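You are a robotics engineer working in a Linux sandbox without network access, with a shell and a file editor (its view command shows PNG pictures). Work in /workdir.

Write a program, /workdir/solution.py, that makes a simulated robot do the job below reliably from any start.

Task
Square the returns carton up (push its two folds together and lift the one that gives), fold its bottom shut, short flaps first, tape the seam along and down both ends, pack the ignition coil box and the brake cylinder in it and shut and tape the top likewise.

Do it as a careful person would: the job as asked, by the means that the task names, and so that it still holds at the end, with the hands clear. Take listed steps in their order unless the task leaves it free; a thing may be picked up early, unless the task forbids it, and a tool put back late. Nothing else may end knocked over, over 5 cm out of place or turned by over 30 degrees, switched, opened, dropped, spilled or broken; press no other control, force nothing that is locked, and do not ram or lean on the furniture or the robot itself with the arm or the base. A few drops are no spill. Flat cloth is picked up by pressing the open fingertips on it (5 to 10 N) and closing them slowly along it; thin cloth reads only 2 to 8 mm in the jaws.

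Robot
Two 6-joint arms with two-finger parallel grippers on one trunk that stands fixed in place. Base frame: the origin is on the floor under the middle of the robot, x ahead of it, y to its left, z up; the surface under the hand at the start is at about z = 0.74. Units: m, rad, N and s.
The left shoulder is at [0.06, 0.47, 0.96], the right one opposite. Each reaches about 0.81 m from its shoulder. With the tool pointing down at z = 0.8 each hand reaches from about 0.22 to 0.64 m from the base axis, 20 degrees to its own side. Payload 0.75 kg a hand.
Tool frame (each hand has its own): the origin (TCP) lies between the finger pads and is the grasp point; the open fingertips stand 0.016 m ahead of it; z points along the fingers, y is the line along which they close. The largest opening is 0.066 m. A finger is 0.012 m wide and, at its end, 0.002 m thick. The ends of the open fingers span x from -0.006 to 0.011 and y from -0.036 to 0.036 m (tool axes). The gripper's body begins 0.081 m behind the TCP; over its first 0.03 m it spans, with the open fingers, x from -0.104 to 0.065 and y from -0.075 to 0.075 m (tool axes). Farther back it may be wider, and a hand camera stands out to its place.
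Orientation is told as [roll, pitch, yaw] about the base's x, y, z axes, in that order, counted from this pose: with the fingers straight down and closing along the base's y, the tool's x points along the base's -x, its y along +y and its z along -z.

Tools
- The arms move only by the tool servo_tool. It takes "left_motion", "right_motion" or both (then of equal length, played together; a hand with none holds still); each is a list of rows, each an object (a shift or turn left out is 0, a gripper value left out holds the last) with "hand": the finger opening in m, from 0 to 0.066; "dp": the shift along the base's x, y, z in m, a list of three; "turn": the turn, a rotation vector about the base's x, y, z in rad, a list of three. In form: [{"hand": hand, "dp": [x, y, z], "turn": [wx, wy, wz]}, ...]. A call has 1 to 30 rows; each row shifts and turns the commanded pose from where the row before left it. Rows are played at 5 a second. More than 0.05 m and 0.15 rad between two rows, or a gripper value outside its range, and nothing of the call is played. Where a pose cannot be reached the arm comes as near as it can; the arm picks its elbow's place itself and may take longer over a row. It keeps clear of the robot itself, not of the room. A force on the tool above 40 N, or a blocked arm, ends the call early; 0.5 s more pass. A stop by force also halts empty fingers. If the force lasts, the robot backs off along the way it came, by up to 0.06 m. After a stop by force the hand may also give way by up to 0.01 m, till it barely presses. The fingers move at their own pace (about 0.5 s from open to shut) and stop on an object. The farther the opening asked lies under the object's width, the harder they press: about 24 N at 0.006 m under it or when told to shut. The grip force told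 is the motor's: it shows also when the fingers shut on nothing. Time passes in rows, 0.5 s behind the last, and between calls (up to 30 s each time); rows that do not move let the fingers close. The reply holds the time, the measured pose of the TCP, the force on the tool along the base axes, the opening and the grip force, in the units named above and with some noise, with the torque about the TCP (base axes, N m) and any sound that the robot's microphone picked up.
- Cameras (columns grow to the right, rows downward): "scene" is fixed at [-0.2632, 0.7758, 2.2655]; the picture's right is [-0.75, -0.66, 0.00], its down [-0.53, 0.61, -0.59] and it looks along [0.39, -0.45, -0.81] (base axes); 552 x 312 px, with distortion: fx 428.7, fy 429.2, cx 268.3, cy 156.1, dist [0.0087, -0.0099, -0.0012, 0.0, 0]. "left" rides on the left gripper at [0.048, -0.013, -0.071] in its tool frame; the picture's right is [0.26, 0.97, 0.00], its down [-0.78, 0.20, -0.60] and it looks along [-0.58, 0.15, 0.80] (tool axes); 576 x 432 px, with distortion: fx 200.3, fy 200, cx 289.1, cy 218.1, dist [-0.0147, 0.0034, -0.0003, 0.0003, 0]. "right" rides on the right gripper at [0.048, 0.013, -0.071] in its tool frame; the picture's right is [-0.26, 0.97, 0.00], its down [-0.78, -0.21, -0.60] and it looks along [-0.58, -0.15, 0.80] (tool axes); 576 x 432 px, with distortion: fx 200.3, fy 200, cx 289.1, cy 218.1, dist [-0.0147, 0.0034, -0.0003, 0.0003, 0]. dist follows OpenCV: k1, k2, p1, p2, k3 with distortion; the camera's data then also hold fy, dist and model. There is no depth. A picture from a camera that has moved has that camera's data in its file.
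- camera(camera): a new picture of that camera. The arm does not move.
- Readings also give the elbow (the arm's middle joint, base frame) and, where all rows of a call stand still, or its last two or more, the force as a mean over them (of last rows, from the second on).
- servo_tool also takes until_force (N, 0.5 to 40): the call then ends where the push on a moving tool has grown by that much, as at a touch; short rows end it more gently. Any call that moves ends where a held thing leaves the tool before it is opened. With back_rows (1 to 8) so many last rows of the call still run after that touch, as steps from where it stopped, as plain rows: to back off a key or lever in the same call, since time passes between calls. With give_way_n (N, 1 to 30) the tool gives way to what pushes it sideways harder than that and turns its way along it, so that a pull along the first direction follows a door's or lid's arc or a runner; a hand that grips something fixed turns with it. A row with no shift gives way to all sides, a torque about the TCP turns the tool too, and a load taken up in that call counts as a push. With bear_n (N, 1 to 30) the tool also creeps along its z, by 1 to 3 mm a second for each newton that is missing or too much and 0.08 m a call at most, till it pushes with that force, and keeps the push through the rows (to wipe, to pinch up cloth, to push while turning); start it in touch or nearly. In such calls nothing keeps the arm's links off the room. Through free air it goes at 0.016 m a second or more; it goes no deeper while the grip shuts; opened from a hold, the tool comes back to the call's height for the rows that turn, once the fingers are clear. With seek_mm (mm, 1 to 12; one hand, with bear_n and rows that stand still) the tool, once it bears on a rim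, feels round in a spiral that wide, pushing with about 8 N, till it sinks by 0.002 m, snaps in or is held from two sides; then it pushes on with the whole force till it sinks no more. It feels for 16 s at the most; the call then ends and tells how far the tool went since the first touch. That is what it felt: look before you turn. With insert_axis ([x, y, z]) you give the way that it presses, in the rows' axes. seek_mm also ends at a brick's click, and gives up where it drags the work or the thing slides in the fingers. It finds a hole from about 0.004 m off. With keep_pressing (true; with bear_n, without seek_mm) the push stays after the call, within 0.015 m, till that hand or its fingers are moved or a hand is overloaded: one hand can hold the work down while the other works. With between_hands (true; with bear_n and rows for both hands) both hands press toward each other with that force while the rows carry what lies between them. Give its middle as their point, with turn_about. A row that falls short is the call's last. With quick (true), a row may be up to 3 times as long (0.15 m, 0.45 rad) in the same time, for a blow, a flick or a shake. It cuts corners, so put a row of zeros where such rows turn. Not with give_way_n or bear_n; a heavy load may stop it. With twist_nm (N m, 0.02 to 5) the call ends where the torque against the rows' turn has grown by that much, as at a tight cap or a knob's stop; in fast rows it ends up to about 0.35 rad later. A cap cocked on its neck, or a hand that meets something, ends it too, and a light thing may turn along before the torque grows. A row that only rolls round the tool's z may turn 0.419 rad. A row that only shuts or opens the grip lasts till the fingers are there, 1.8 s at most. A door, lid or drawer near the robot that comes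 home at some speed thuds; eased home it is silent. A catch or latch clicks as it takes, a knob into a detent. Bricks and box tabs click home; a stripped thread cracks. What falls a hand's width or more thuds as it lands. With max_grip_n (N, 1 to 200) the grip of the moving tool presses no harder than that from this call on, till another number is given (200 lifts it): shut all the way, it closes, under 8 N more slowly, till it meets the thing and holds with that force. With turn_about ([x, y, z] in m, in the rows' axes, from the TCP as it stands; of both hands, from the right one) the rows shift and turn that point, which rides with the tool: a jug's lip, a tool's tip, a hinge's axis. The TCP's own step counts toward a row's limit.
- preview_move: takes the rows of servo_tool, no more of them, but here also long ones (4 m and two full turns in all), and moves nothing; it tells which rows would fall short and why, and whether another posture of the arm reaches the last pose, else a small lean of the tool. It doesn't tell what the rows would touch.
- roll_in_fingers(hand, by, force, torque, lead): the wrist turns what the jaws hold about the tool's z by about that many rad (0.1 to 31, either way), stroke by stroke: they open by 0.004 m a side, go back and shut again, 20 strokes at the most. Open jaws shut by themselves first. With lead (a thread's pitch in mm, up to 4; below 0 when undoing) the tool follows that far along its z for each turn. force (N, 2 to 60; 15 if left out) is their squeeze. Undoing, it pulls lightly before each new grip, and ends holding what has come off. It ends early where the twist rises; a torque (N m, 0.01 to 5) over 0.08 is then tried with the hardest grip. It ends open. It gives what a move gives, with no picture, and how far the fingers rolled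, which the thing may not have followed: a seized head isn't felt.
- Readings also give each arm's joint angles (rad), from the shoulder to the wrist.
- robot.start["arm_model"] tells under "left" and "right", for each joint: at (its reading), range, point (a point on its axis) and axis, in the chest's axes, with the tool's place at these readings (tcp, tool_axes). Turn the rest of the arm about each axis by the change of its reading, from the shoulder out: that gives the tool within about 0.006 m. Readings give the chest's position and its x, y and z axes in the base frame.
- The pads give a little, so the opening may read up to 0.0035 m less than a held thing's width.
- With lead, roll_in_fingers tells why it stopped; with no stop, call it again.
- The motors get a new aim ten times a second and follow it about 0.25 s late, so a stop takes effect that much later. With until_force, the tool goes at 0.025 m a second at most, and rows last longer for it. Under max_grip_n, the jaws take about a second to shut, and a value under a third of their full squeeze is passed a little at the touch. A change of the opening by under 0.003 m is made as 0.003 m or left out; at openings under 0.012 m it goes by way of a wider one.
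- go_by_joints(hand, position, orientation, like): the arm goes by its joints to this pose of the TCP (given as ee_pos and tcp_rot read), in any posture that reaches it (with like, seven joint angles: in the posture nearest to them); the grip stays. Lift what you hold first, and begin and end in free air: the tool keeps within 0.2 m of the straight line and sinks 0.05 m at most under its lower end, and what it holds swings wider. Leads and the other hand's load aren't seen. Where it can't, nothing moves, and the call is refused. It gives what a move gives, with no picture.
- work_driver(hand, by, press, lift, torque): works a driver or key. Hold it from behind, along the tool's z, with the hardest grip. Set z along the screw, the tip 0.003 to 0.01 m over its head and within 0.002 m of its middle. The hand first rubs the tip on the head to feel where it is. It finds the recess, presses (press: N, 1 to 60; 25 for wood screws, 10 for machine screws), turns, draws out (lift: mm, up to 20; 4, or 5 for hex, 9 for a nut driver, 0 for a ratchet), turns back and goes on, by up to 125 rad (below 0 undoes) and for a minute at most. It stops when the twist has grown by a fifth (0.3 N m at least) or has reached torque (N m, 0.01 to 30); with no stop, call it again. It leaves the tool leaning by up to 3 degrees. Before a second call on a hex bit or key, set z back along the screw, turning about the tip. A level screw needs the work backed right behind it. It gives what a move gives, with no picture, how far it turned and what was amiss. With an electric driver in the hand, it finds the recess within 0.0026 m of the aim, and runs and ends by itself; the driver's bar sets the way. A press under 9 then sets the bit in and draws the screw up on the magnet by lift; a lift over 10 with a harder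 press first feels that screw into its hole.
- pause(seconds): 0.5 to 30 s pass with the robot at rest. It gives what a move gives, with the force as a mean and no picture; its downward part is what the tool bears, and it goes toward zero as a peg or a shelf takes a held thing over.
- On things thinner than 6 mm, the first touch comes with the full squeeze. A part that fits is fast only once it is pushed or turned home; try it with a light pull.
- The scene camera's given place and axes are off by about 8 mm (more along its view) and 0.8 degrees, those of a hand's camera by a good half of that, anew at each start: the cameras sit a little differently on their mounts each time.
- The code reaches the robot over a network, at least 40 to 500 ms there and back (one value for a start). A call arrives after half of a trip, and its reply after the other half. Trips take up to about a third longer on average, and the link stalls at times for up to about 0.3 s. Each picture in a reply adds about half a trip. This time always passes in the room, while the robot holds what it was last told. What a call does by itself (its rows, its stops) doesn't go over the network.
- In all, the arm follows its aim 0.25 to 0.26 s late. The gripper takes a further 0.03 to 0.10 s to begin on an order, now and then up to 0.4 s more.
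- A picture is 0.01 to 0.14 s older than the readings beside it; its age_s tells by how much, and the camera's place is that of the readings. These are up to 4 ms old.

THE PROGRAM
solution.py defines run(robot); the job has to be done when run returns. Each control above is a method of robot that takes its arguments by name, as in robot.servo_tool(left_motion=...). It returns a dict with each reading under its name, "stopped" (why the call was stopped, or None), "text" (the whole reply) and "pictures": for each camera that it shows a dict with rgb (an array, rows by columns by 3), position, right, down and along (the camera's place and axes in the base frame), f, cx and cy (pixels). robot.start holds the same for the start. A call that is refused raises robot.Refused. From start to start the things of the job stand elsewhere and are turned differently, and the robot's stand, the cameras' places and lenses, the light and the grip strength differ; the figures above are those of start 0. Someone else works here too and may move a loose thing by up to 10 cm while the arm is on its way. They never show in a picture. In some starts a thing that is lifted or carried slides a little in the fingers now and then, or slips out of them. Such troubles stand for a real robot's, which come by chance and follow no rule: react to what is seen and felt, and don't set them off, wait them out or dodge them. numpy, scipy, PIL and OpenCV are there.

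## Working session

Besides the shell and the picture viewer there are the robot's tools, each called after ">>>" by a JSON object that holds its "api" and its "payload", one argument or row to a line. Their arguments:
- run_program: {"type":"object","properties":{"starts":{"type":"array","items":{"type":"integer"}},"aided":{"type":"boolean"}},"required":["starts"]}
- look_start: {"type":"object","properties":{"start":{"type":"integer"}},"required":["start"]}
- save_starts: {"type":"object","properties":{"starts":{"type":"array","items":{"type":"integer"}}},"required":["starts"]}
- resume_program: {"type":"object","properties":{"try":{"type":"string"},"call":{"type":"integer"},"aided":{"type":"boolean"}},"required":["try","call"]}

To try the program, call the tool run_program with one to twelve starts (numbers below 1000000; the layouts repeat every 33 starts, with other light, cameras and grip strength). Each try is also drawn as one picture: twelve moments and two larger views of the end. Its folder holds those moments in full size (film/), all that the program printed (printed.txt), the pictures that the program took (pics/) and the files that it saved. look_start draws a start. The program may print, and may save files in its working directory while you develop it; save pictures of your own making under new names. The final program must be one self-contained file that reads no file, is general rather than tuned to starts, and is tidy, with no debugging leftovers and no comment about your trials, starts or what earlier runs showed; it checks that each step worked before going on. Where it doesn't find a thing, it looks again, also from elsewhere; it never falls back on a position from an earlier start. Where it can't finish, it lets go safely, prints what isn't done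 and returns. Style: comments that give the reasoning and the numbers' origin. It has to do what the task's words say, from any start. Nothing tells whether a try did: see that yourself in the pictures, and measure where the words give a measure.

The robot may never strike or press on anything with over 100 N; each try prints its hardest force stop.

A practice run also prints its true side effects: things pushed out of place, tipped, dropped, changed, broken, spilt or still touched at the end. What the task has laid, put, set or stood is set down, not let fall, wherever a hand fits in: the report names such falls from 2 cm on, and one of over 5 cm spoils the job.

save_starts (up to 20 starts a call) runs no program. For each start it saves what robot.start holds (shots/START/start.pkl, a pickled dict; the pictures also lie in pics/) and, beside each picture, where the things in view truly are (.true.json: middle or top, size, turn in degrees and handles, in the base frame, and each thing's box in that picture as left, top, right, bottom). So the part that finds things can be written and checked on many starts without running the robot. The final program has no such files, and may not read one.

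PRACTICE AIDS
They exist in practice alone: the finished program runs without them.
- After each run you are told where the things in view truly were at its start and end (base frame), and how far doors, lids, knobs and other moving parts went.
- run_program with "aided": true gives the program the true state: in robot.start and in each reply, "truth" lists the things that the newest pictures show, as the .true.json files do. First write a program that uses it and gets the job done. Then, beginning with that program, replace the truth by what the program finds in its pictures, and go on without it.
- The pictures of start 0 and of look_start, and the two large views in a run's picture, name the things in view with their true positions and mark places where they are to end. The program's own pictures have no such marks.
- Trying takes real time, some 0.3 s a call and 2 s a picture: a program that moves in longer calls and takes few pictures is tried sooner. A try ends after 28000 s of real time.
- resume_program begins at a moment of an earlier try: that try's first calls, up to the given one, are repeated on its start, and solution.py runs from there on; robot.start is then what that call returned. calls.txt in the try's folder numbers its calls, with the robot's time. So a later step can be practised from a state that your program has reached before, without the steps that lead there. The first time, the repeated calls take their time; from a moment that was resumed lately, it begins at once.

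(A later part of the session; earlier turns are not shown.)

```bash
cd /workdir; cat src/p5_tube.py src/p6_flaps.py; cat dev/m5.py
```

```text
# ---------------------------------------------------------------------------------------------- the carton's tube

def tip_at(origin, point, R):
    """The tool's pose with the end of its fingers at this point and these axes, both told in a thing's frame."""
    p, F = origin
    return backed((p + F @ point, F @ R), TIP)


def end_holds(middle, yaw, turned=0, lean=0, out=0., up=Z):
    """Both hands' poses on the carton's end walls. Their cameras point away from 'up', which turns with it, but for
    10 degrees that keep the wrists off their stops."""
    origin = middle, about(Z, yaw) @ about(Y, turned)
    return {h: tip_at(origin, .022 * up + Y * side * (LONG / 2 + BOARD + out),
                      about(Y, 10) @ about(X, side * lean) @ frame(-Y * side, -up)) for h, side in SIDE.items()}


class Tube(Workplace):

    def see_carton(self, *options):
        """Keeps the option that best fits two pictures, or more from elsewhere if it does not fit well."""
        hands = [h for h in SIDE if h not in self.holding]
        target, views = self.carton.pose()[0] + Z * .04, []
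        for turned, elevation, distance, span in ((50, 46, .34, (.05, .05, 0)), (95, 38, .36, (.1, .1, 20)),
                                                  (15, 65, .45, (.2, .2, 60))):
            ways = [(h, 180 - turned * SIDE[h]) for h in hands] + [(LEFT, 125 - turned)] * (len(hands) == 1)
            views += [self.look(h, target, azimuth, elevation, distance) for h, azimuth in ways]
            match, tried = Match(views, [cardboard], 4, DECK * (not self.carton.standing)), copy.deepcopy(options or [self.carton])
            scores = [option.search(match, span) for option in tried]
            fits = [(*tried[i].fit(views), i) for i in np.argsort(scores)[-3:] if scores[i] >= max(scores) - 300]
            hits, misses, i = max(fits, key=lambda fit: fit[0] - fit[1])
            best = tried[i]
            LOG('  see_carton', round(hits / (hits + misses + 1e-6), 2), hits, [int(f[0] - f[1]) for f in fits])
            if hits > max(40, 1.5 * misses):
                self.carton, self.views = best, views
                self.model()
                self.park(*hands)
                return best
        raise Trouble('the carton is not found')

    def stands_at(self, spot, within):
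        """A degree of yaw counts as 2 mm."""
        return norm((self.carton.state[[0, 1, 3]] - spot) * V(1, 1, .002)) < within

    def in_carton(self, spot):
        p, R = self.carton.pose()
        return self.carton.standing and (abs((spot[:2] - p[:2]) @ R[:2, :2]) < V(SHORT, LONG) / 2).all()

    def flat_spot(self):
        """Where to square the carton: 0.345 m ahead lets its flaps rise clear of the deck, and 0.175 m to the
        right leaves the left side of the table to the parts. It is shifted where the leaflet or the gun is near."""
        room, plate = stack([PLATFORM, self.things['leaflet'], self.things[self.gun.name]]), self.things['plate']
        beside = stack([(*plate[:2], plate[2] + V(-.01, 0, .1)), self.things[self.gun.name]])
        outline = V(*itertools.product((-.136, .136), np.linspace(-.205, .205, 11), [0]))
        rising = V((-.136, -.205, .06), (-.136, .27, .06))  # the flaps' corners where they swing past the deck

        def score(spot):
            p, R = on_table(*spot)
            gaps = [box_distance(p + outline @ R.T, beside).min(), box_distance(p + rising @ R.T, room).min()]
            for h, side in SIDE.items():
                q = self.arm[h].joints(tip_at((p, R), Y * side * .217, frame(heading(-90 * side, -50), -X)))
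                gaps.append(-1 if q is None else self.gap(h, q, 0, room))
            return min(*gaps, .02) - norm((spot - V(.345, -.175, 0)) * V(.2, .05, .0003))

        spots = itertools.product((.335, .34, .345), np.arange(-.235, .01, .02), range(-12, 13, 2))
        return max(map(np.array, spots), key=score)

    def drag_way(self, h, y, goal):
        """The poses of open fingertips over the flat carton, this far from its middle, here and at the goal. They
        keep as near its centre line as the deck and the reach allow; None where they do not."""
        gap = self.clearance(h, OPEN, carton=False)
        for ahead, lean in itertools.product((0, .04, -.04, .08, -.08), (0, 15)):
            way = []
            for spot in (self.carton.state[[0, 1, 3]], goal):
                point = chain(on_table(*spot), (V(ahead, y, .014), DOWN))[0]
                outward = unit((point - self.arm[h].shoulder) * V(1, 1, 0))
                way.append(backed((point, about(np.cross(outward, Z), lean) @ frame(-Z, -outward)), TIP))
            if all(self.arm[h].spare(pose) > .01 and gap(self.arm[h].joints(pose)) > .012
                   for pose in (*way, shifted(way[0], Z * .05))):
                return way

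    def drag_flat(self, goal):
        """Slides the flat carton under the fingertips, which grip it better than the table does (0.55 times the
        load). Only two hands can turn it; where the left one does not reach, the right one brings it nearer."""
        ways = {h: self.drag_way(h, .16 * side, goal) for h, side in SIDE.items()}
        if None in ways.values():
            goal = np.r_[goal[:2], self.carton.state[3]]
            ways = {RIGHT: self.drag_way(RIGHT, 0, goal)}
        if None in ways.values():
            raise Trouble('the flat carton cannot be reached')
        for h, (start, _) in ways.items():
            self.travel(h, shifted(start, Z * (.045 + SHORT * math.sin(rad(self.carton.state[4])))), OPEN)
        self.to({h: shifted(start, Z * .006) for h, (start, _) in ways.items()}, .008)
        self.touch(ways, reach=.02)
        self.press({h: 5 * unit(end[0] - start[0]) - 10 * Z for h, (start, end) in ways.items()})
        self.to({h: (V(*end[0][:2], self.aim[h][0][2]), end[1]) for h, (_, end) in ways.items()}, .01)
        self.press({h: -3 * Z for h in ways})
        self.by({h: Z * .1 for h in ways}, .015, free=True)
        self.carton.state[[0, 1, 3]] = goal

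    def folds(self):
        """A frame on the table at the lying carton's left fold, and where in it the right fold is at an angle."""
        p, R = self.carton.pose()
        origin = V(*p[:2], TABLE) + R @ Y * (LONG + SHORT * math.cos(rad(self.carton.state[4]))) / 2, R
        return origin, lambda angle: V(0, -LONG - SHORT * math.cos(rad(angle)), BOARD + SHORT * math.sin(rad(angle)))

    def set_fold(self, origin, angle):
        self.carton.state[:2] = (origin[0] - origin[1] @ Y * (LONG + SHORT * math.cos(rad(angle))) / 2)[:2]
        self.carton.state[4] = angle

    def fingertips_down(self, origin, places, slope=50):
        """Sets shut fingertips on the table just outside these places; gives their poses moved in to the places."""
        poses = {h: tip_at(origin, place, frame(heading(-90 * SIDE[h], -slope), -X)) for h, place in places.items()}
        out = {h: SIDE[h] * origin[1][:, 1] for h in places}
        for h in places:
            self.travel(h, shifted(poses[h], .012 * out[h] + .04 * Z), 0)
        self.to({h: shifted(poses[h], .008 * out[h] + .006 * Z) for h in places}, .006)
        self.touch(places)
        return {h: (V(*poses[h][0][:2], self.aim[h][0][2]), poses[h][1]) for h in places}

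    def open_flat(self, height=.0084, force=22):
        """Pushes the two folds together and lifts the right one, which gives. The push has a lever of only
        3.5 mm on the creases, so it must go into the lower board on the left and the upper one on the right."""
        origin, fold = self.folds()
        R = origin[1]
        poses = self.fingertips_down(origin, {LEFT: Y * .003, RIGHT: Y * (fold(2)[1] - .003)})

        def lifted(angle):
            return shifted(poses[RIGHT], Z * height + R @ (fold(angle) - fold(2)))

        self.to({LEFT: shifted(poses[LEFT], R @ V(0, .004, .001)), RIGHT: shifted(lifted(2), -.004 * R[:, 1])}, .003,
                free=True)
        self.settle([RIGHT])
        for angle, push in ((2, 3), (2, 10), (3, force), (12, force), (25, .6 * force), (40, 6), (55, 4), (70, 3), (85, 3)):
            self.to({LEFT: poses[LEFT], RIGHT: lifted(angle)}, .006, push={h: -push * SIDE[h] * R[:, 1] for h in SIDE})
        self.hold([RIGHT], 20)
        self.through({RIGHT: [shifted(lifted(a), -.004 * Z) for a in (70, 55, 40, 28)]}, .008, push={RIGHT: 0 * Z})
        self.by({h: R @ V(0, .04 * SIDE[h], .01) for h in SIDE}, .01, free=True)
        self.by({h: Z * .08 for h in SIDE}, free=True)
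        self.set_fold(origin, 25)

    def overfold(self):
        """The creases spring back by about 45 degrees, so the tube is folded on to its stop at 135. The right
        hand's open jaws straddle the right fold. Up to upright the lower fingertip pushes the wall. Then the left
        hand has to make way, and only the table's friction (0.55 times the load) bears the creases. So the upper
        fingertip presses on the top and drags it, while the lower one swings clear: together they would wedge."""
        origin, fold = self.folds()
        R, start = origin[1], self.carton.state[4]

        def straddle(angle, back=0., up=0.):
            slope = np.interp(angle, (90, 96, 135), (45, 60, 82))
            middle = fold(angle) + V(0, .043, BOARD + up) - OPEN / 2 * heading(90, 90 - slope)
            return backed(tip_at(origin, middle, frame(heading(90, -slope), -X)), back)

        stop = self.fingertips_down(origin, {LEFT: Y * .005}, 44)[LEFT]
        self.to({LEFT: shifted(stop, Z * .001)}, .003)
        self.travel(RIGHT, straddle(start, .07), OPEN)
        self.to({RIGHT: straddle(start, .01)}, .01, free=True)
        self.through({RIGHT: [straddle(a, .002, .006) for a in np.linspace(start, 90, 7)]}, .008, push={RIGHT: 4 * R[:, 1]})
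        while self.arm[RIGHT].spare(straddle(135)) < .01 and origin[0][1] > .1:  # both hands slide it into reach
            origin = shifted(origin, -.02 * R[:, 1])
            self.by({h: -.02 * R[:, 1] for h in SIDE}, .005)
        self.to({RIGHT: straddle(90)}, .002, push={RIGHT: 5 * R[:, 1] - 8 * Z})
        self.to({RIGHT: straddle(96)}, .004, push={RIGHT: 4 * R[:, 1] - 17 * Z})
        self.hold([RIGHT], 15)
        self.by({LEFT: R @ Y * .015}, .003)
        self.through({LEFT: [shifted(self.aim[LEFT], R @ V(0, y, z)) for y, z in ((.03, .03), (.13, .14))]}, .02, free=True)
        self.through({RIGHT: [straddle(a) for a in (105, 115, 125, 135)]}, .006, push={RIGHT: 3 * R[:, 1] - 14 * Z})
        self.hold([RIGHT], 25)
        self.through({RIGHT: [straddle(a) for a in (125, 115, 105, 97)]}, .006, push={RIGHT: -3 * Z})
        self.to({RIGHT: straddle(88, .01)}, .004, free=True)
        self.to({RIGHT: straddle(88, .08)}, .015, free=True)
        self.set_fold(origin, 88)

    def carry(self, spot, angle=0):
        """Takes the carton between both hands by its end walls, turns it by the angle about its long axis (at 90
        the side that faces the robot goes up) and stands it on the spot. The left hand is open and the right one shut,
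        since three points always bear where four may not; the left fingertips lie 66 mm apart, so their friction
        turns the carton. Near the table the hands lean, by less than the 15 degrees up to which the tips grip."""
        c = self.carton
        p, flip = c.pose()[0], abs(angle) == 180
        new = Carton(*spot, True, c.state[4], *c.state[5:].reshape(2, 4)[::-1 if angle else 1])
        goal, hands = new.pose()[0], functools.partial(end_holds, up=-Z if flip else Z)

        def squeeze(yaw):
            return {h: -12 * side * heading(yaw + 90, 0) for h, side in SIDE.items()}

        yaw, high = c.state[3], TABLE + .2 if angle else p[2] + .006
        lean = (20, -12) if flip else (12, 0) if angle else (12, 12)
        for h, pose in hands(p + Z * .01, yaw, 0, lean[0], .04).items():
            self.travel(h, pose, OPEN * (h == LEFT))
        self.to(hands(p - Z * .005, yaw, 0, lean[0], .008), .01, free=True)
        self.to(hands(p, yaw, 0, lean[0]), .002, push=squeeze(yaw))
        if (self.lag(RIGHT) - self.lag(LEFT)) @ heading(yaw + 90, 0) > .018:
            raise Trouble('the carton is not between the hands')
        self.to(hands(V(*p[:2], high), yaw, 0, 0 if angle else 12), .012)
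        for share in np.linspace(0, 1, 4)[1:]:
            now = yaw + share * (spot[2] - yaw)
            self.to(hands(V(*(p + share * (goal - p))[:2], high), now, share * angle, 0 if angle else 12), .015,
                    push=squeeze(now))
        self.to(hands(goal + Z * (.015 if angle else .005), spot[2], angle, lean[1]), .01)
        self.to(hands(goal - Z * .004, spot[2], angle, lean[1]), .003)
        self.to(hands(goal, spot[2], angle, lean[1], .01), .003, free=True)
        self.to(hands(goal + Z * .02, spot[2], angle, lean[1], .05), .015, free=True)
        self.carton = new


# ---------------------------------------------------------------------------------------------- the flaps

END, EDGE = (LONG + BOARD) / 2, (SHORT + BOARD) / 2  # from the middle to the hinges of the short and long flaps


class Flaps(Tube):

    def top(self):
        """A frame in the middle of the standing carton's upper end, level with the long flaps' hinges."""
        p, R = self.carton.pose()
        return p + Z * HINGE[0], R

    def fold_pair(self, poses, normal, start, angles, wait):
        """Folds two flaps at once, so that the pushes cancel. poses(angle, radius) are the hands' on the flaps, and
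        they push along normal(hand, angle). A hand that stays behind would slide to the hinge and lose its lever,
        so it then pushes harder. A crease keeps 0.6 of its angle once it has been held for some seconds."""
        for h, pose in poses(start, .08).items():
            self.travel(h, backed(pose, .06), 0)
        self.to(poses(start), .012, free=True)
        force = dict.fromkeys(SIDE, 6.)
        for angle in angles:
            self.to(poses(angle), .006, push={h: force[h] * normal(h, angle) for h in SIDE})
            behind = {h: -self.lag(h) @ normal(h, angle) for h in SIDE}
            LOG('   fold', angle, np.round([*force.values()], 1), np.round([*behind.values()], 3))
            if max(behind.values()) > .016:  # a free flap leaves it 9 mm behind at most
                raise Trouble('a flap jams')
            force = {h: np.clip(force[h] + 400 * behind[h], 3, 15) for h in SIDE}
        self.hold(SIDE, 5 * wait)
        self.through({h: [poses(a)[h] for a in np.linspace(angles[-1], .4 * angles[-1], 4)] for h in SIDE}, .008, free=True)
        self.to({h: backed(self.aim[h], .1) for h in SIDE}, .02, free=True)

    def fold_short_flaps(self):
        """Folded to 154 degrees, which upright fingers just allow, they stay flat by themselves. The grippers'
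        bodies, 0.1 m behind the tips, pass between the long flaps with only 10 mm to spare, so a hand whose tip
        has slid sideways leans back toward the middle."""
        top = self.top()

        def poses(angle, radius=.05):
            point = V(0, END, HINGE[1] - HINGE[0]) + radius * heading(-90, 90 - angle) + .005 * heading(90, angle)
            lean = np.interp(angle, (60, 130), (25, 0))
            slid = {h: np.clip(self.lag(h) @ top[1][:, 0], -.012, .012) for h in SIDE}
            return {h: tip_at(top, point * V(1, side, 1), frame(heading(-90 * side, lean - 90) + X * slid[h] / .1, -Y * side))
                    for h, side in SIDE.items()}

        self.fold_pair(poses, lambda h, angle: -top[1] @ heading(90 * SIDE[h], angle), -18,
                       (15, 45, 75, 105, 130, 145, 156), 8)
        self.carton = self.carton.but(short=92)

    def fold_long_flaps(self, sense=1):
        """Inward, or with sense -1 outward, which makes room for the gripper. The left hand takes the near flap and
        the right hand the far one, each leaning to its own side."""
        top, now = self.top(), self.carton.state[[9 + FAR, 9 + NEAR]]
        if sense > 0:
            start, angles = now.min() - 16, [a for a in (-15, -2, 10, 18, 26, 34, 42, 52, 64, 77, 90) if a > now.min()]
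        else:
            start, angles = now.max() + 14, (-8, -20, -32, -45)

        def poses(angle, radius=.068):
            point = V(-EDGE, -.015, 0) + radius * heading(0, 90 - angle) + .005 * sense * heading(180, angle)
            return {h: tip_at(top, point * V(side, side, 1), frame(heading(-90 * side, -48 if sense > 0 else -57), Z))
                    for h, side in SIDE.items()}

        self.fold_pair(poses, lambda h, angle: -sense * top[1] @ heading(90 + 90 * SIDE[h], angle), start, angles, 12)
        self.carton = self.carton.but(long=.6 * angles[-1])

    def on_seam(self, height):
        return tip_at(self.top(), V(0, .045, height), frame(heading(-90, -46), Z))

    def on_near_flap(self, height):
        return tip_at(self.top(), V(-.064, .05, height), frame(-heading(137, 49), -Z))

    def hold_flaps(self):
        """The left hand's open fingers come down on both long flaps and press them flat."""
        self.travel(LEFT, self.on_seam(.08), OPEN)
        self.to({LEFT: self.on_seam(.055)}, .01, free=True)
        self.to({LEFT: self.on_seam(.006)}, .005, push={LEFT: -14 * Z})
        self.carton = self.carton.but(long=90)

    def anchor(self):
        """The left hand presses on the near flap, out of the gun's way, so that the carton does not slide."""
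        self.travel(LEFT, self.on_near_flap(.04), 0)
        self.to({LEFT: self.on_near_flap(.011)}, .008, free=True)
        self.to({LEFT: self.on_near_flap(.005)}, .001, push={LEFT: -20 * Z})
def main(s):
    s.first=FIRST; s.stop=STOP; s.keep=KEEP; s.loud=False
    s.work(FIRST)
```

```bash
cd /workdir; ls runs/107_start67 | grep -v '^view\|^fit\|^mark'; sed -n 728,733p runs/107_start67/calls.txt | cut -c1-250; python3 -c "import pyflakes" ; python3 -c "import pycodestyle"; grep -n "LOG(\|TRACE(\|self.model\|guntell\|self.tell\|self.stage\|SAVE(" src/*.py | cut -c1-110; awk 'length>120 && !/LOG\(/ {print FILENAME":"FNR": "$0}' src/*.py
```

```text
calls.txt
film
film.png
log.txt
loud.txt
pics
printed.txt
solution.py
728 1644.8 s servo_tool
729 1649.3 s servo_tool
730 1654.9 s servo_tool
731 1659.8 s servo_tool
732 1660.6 s servo_tool
733 1661.4 s servo_tool
src/p2_eye.py:198:    TRACE(views, scene(x), points, edges, misses(x))
src/p3_things.py:161:        LOG('  leaflet foot', spot, np.max(scores) + 200 * spot[0])
src/p4_place.py:179:            LOG('  find', thing.name, thing.spot, thing.rest[2], round(quality, 2))
src/p4_place.py:203:        LOG('  still there', thing.name, round(quality, 2), round(abs(gains).sum()))
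src/p4_place.py:240:        LOG('calib', [(int(h.sum()), len(h)) for h in hits], x[:3], *np.round(x[3:].reshap
src/p4_place.py:260:            LOG('  survey', thing.name, thing.spot, round(quality, 2))
src/p5_tube.py:34:            LOG('  see_carton', round(hits / (hits + misses + 1e-6), 2), hits, [int(f[0] - f
src/p5_tube.py:37:                self.model()
src/p6_flaps.py:26:            LOG('   fold', angle, np.round([*force.values()], 1), np.round([*behind.values(
src/p7_gun.py:55:        LOG('  see_grasp', np.round(grasp * V(1, 1e3, 1e3, 1), 1), round(match.covered(solids
src/p7_gun.py:287:            LOG('  tape', *(''.join('.:#'[int(b)] for b in t.sum(0)) for t in taped))
src/p8_parts.py:78:        LOG('  plan', part.name, part.spot, found and '%s %.4f %s %s' % (found[4], best, np
src/p8_parts.py:224:        LOG('  see_packed', part.name, seen.spot, round(quality, 2))
src/p9_job.py:16:                LOG('!! TROUBLE', step.__name__, trouble)
src/p9_job.py:75:        LOG('  gap', [round(float(np.median(light[::2].min(0) - light[1])), 2) for light in l
src/p9_job.py:185:            self.stage(i, name)
src/p9_job.py:191:        self.stage(len(steps), 'end')
src/p1_arm.py:177:         return min(UPPER + FORE - norm(self.links(q + self.error[:6])[3] - self.shoulder), *np.r_[q - Q_MIN, Q_MAX - q, q[4]] / 10)
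src/p2_eye.py:244:                 u, n = end * math.cos(angle) - normal * math.sin(angle), end * math.sin(angle) + normal * math.cos(angle)
src/p2_eye.py:277:         spread = V(.01, .01, .002, 3, 4, *[2] * 4, *[6 if self.standing else 2] * 4, *([.0015] * 3 + [.003] * 3) * len(views))
src/p3_things.py:117:        *((V(*[(x, np.interp(x, (.054, .14, .24), edge), z) for x in stretch for edge in ((-.014, -.026, -.04), (.04, .04, -.02))]), face)
src/p3_things.py:123: BRAKE_CYLINDER = [(np.vstack([cylinder((-x, 0, .019), (x, 0, .019), r) for x, r in ((.029, .0165), (.038, .011))]), grey),
src/p4_place.py:118:                 (.008, (.011, .005, .01)), (-.01, (.017, .009, .01)), (-.03, (.025, .013, .011)), (-.06, (.03, .016, .02)))]
src/p4_place.py:145:             if q is not None and q[4] > .3 and .6 < q[2] < 2.6 and q[1] > -.8 and abs(q[5]) < 2.7 and abs(q[3]) < 1.8 and gap(q) > .04:
src/p4_place.py:258:         for h, thing, area in ((RIGHT, self.gun, GUN_AREA), (LEFT, self.coil, PARTS_AREA), (LEFT, self.brake, PARTS_AREA)):
src/p5_tube.py:29:             match, tried = Match(views, [cardboard], 4, DECK * (not self.carton.standing)), copy.deepcopy(options or [self.carton])
src/p5_tube.py:135:         for angle, push in ((2, 3), (2, 10), (3, force), (12, force), (25, .6 * force), (40, 6), (55, 4), (70, 3), (85, 3)):
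src/p5_tube.py:160:         self.through({RIGHT: [straddle(a, .002, .006) for a in np.linspace(start, 90, 7)]}, .008, push={RIGHT: 4 * R[:, 1]})
src/p5_tube.py:168:         self.through({LEFT: [shifted(self.aim[LEFT], R @ V(0, y, z)) for y, z in ((.03, .03), (.13, .14))]}, .02, free=True)
src/p6_flaps.py:31:         self.through({h: [poses(a)[h] for a in np.linspace(angles[-1], .4 * angles[-1], 4)] for h in SIDE}, .008, free=True)
src/p6_flaps.py:44:             return {h: tip_at(top, point * V(1, side, 1), frame(heading(-90 * side, lean - 90) + X * slid[h] / .1, -Y * side))
src/p7_gun.py:26: ALONG_SEAM = [(.136, -.002, 88, -3, 2, 2), (.138, .02, 85, -2, 2, 2), (.128, .031, 80, -3, 1, 2), (.11, .027, 78, -3, 0, 2),
src/p7_gun.py:83:                 choice.append((min(arm.spare(pose), gap, .018 if pivot < 80 else .006) - askew ** 2, grasp, twist, pose))
src/p7_gun.py:163:         places = (shift + .1, .33, 55), (shift + .1, .275, 55), (shift - .06, .19, 55), (shift / 2 - .03, .115, 44), (.004, .037, 25)
src/p7_gun.py:171:             return min(self.arm[RIGHT].spare(between(a, b, share)) for a, b in zip(way, way[1:]) for share in np.linspace(0, 1, 9))
src/p7_gun.py:174:         spots = [V(*(middle - self.gun.bounds[0][0] * heading(yaw + a, 0))[:2], yaw + a) for a in (0, 5, -5, 10, -10, 14, -14)]
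src/p7_gun.py:209:                 self.to({RIGHT: self.gun_at(y, z, slope, swing)}, .005, push={RIGHT: self.top()[1] @ V(0, sideways, upward)})
src/p7_gun.py:251:         poses = [(RIGHT, trial.gun_at(*row[:3], row[5])) for row in [*(UP_LEFT_WALL + HARDER), *ALONG_SEAM, *DOWN_RIGHT_WALL][::2]]
src/p7_gun.py:279:         for (turned, elevation, y), h in itertools.product(((95, 35, .1), (110, 65, .04), (40, 62, 0), (60, 40, .08)), SIDE):
src/p8_parts.py:7: HOLDS = {'ignition coil box': (.028, 0, (0,), OPEN, .05, 12), 'brake cylinder': (.019, .002, (0, -10, 10, -20, 20), .05, .033, 20)}
src/p8_parts.py:8: FAR_EDGE = {'ignition coil box': (-.005, .025, .055), 'brake cylinder': (-.015, .008, .034)}  # beside the brake's nipple
src/p8_parts.py:25:                  tip_at((Z * height, about(Z, half) @ about(X, lean)), Z * (7e-5 * abs(lean) - depth), about(Y, tilt) @ DOWN))
src/p8_parts.py:35:         return min(*(self.gap(LEFT, q, HOLDS[part.name][3], room) for q in qs), box_distance(points, room).min() + slack)
src/p8_parts.py:70:             if (pick := self.way_down(part, part.spot, grasp, now)) and (lift := self.way_up(part, grasp, pick[2:], now)):
src/p8_parts.py:73:         for (price, spot), (gap, cost, grasp, pick, lift) in itertools.product(sorted(goals, key=lambda goal: goal[0]), picks):
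src/p8_parts.py:74:             if gap - cost - price > best and (place := self.way_down(part, spot, grasp, then)) and self.strain(*place[2:]) < 1.4:
src/p8_parts.py:182:         pulls = [*itertools.product((.12, .08, .05), (0, 10, -10, 20, -20, 30, -30)), *itertools.product([.05], (45, -45))]
src/p8_parts.py:213:             if thing is other or other.spot is None or self.in_carton(other.spot) or norm((other.spot - part.spot)[:2]) > .2:
src/p9_job.py:115:         return self.stands_at(spot, .03) and self.reach_to_spare(now) > self.reach_to_spare(spot) / 2 or self.carry(spot)Traceback (most recent call last):
  File "<string>", line 1, in <module>
    import pyflakes
ModuleNotFoundError: No module named 'pyflakes'
Traceback (most recent call last):
  File "<string>", line 1, in <module>
    import pycodestyle
ModuleNotFoundError: No module named 'pycodestyle'
```

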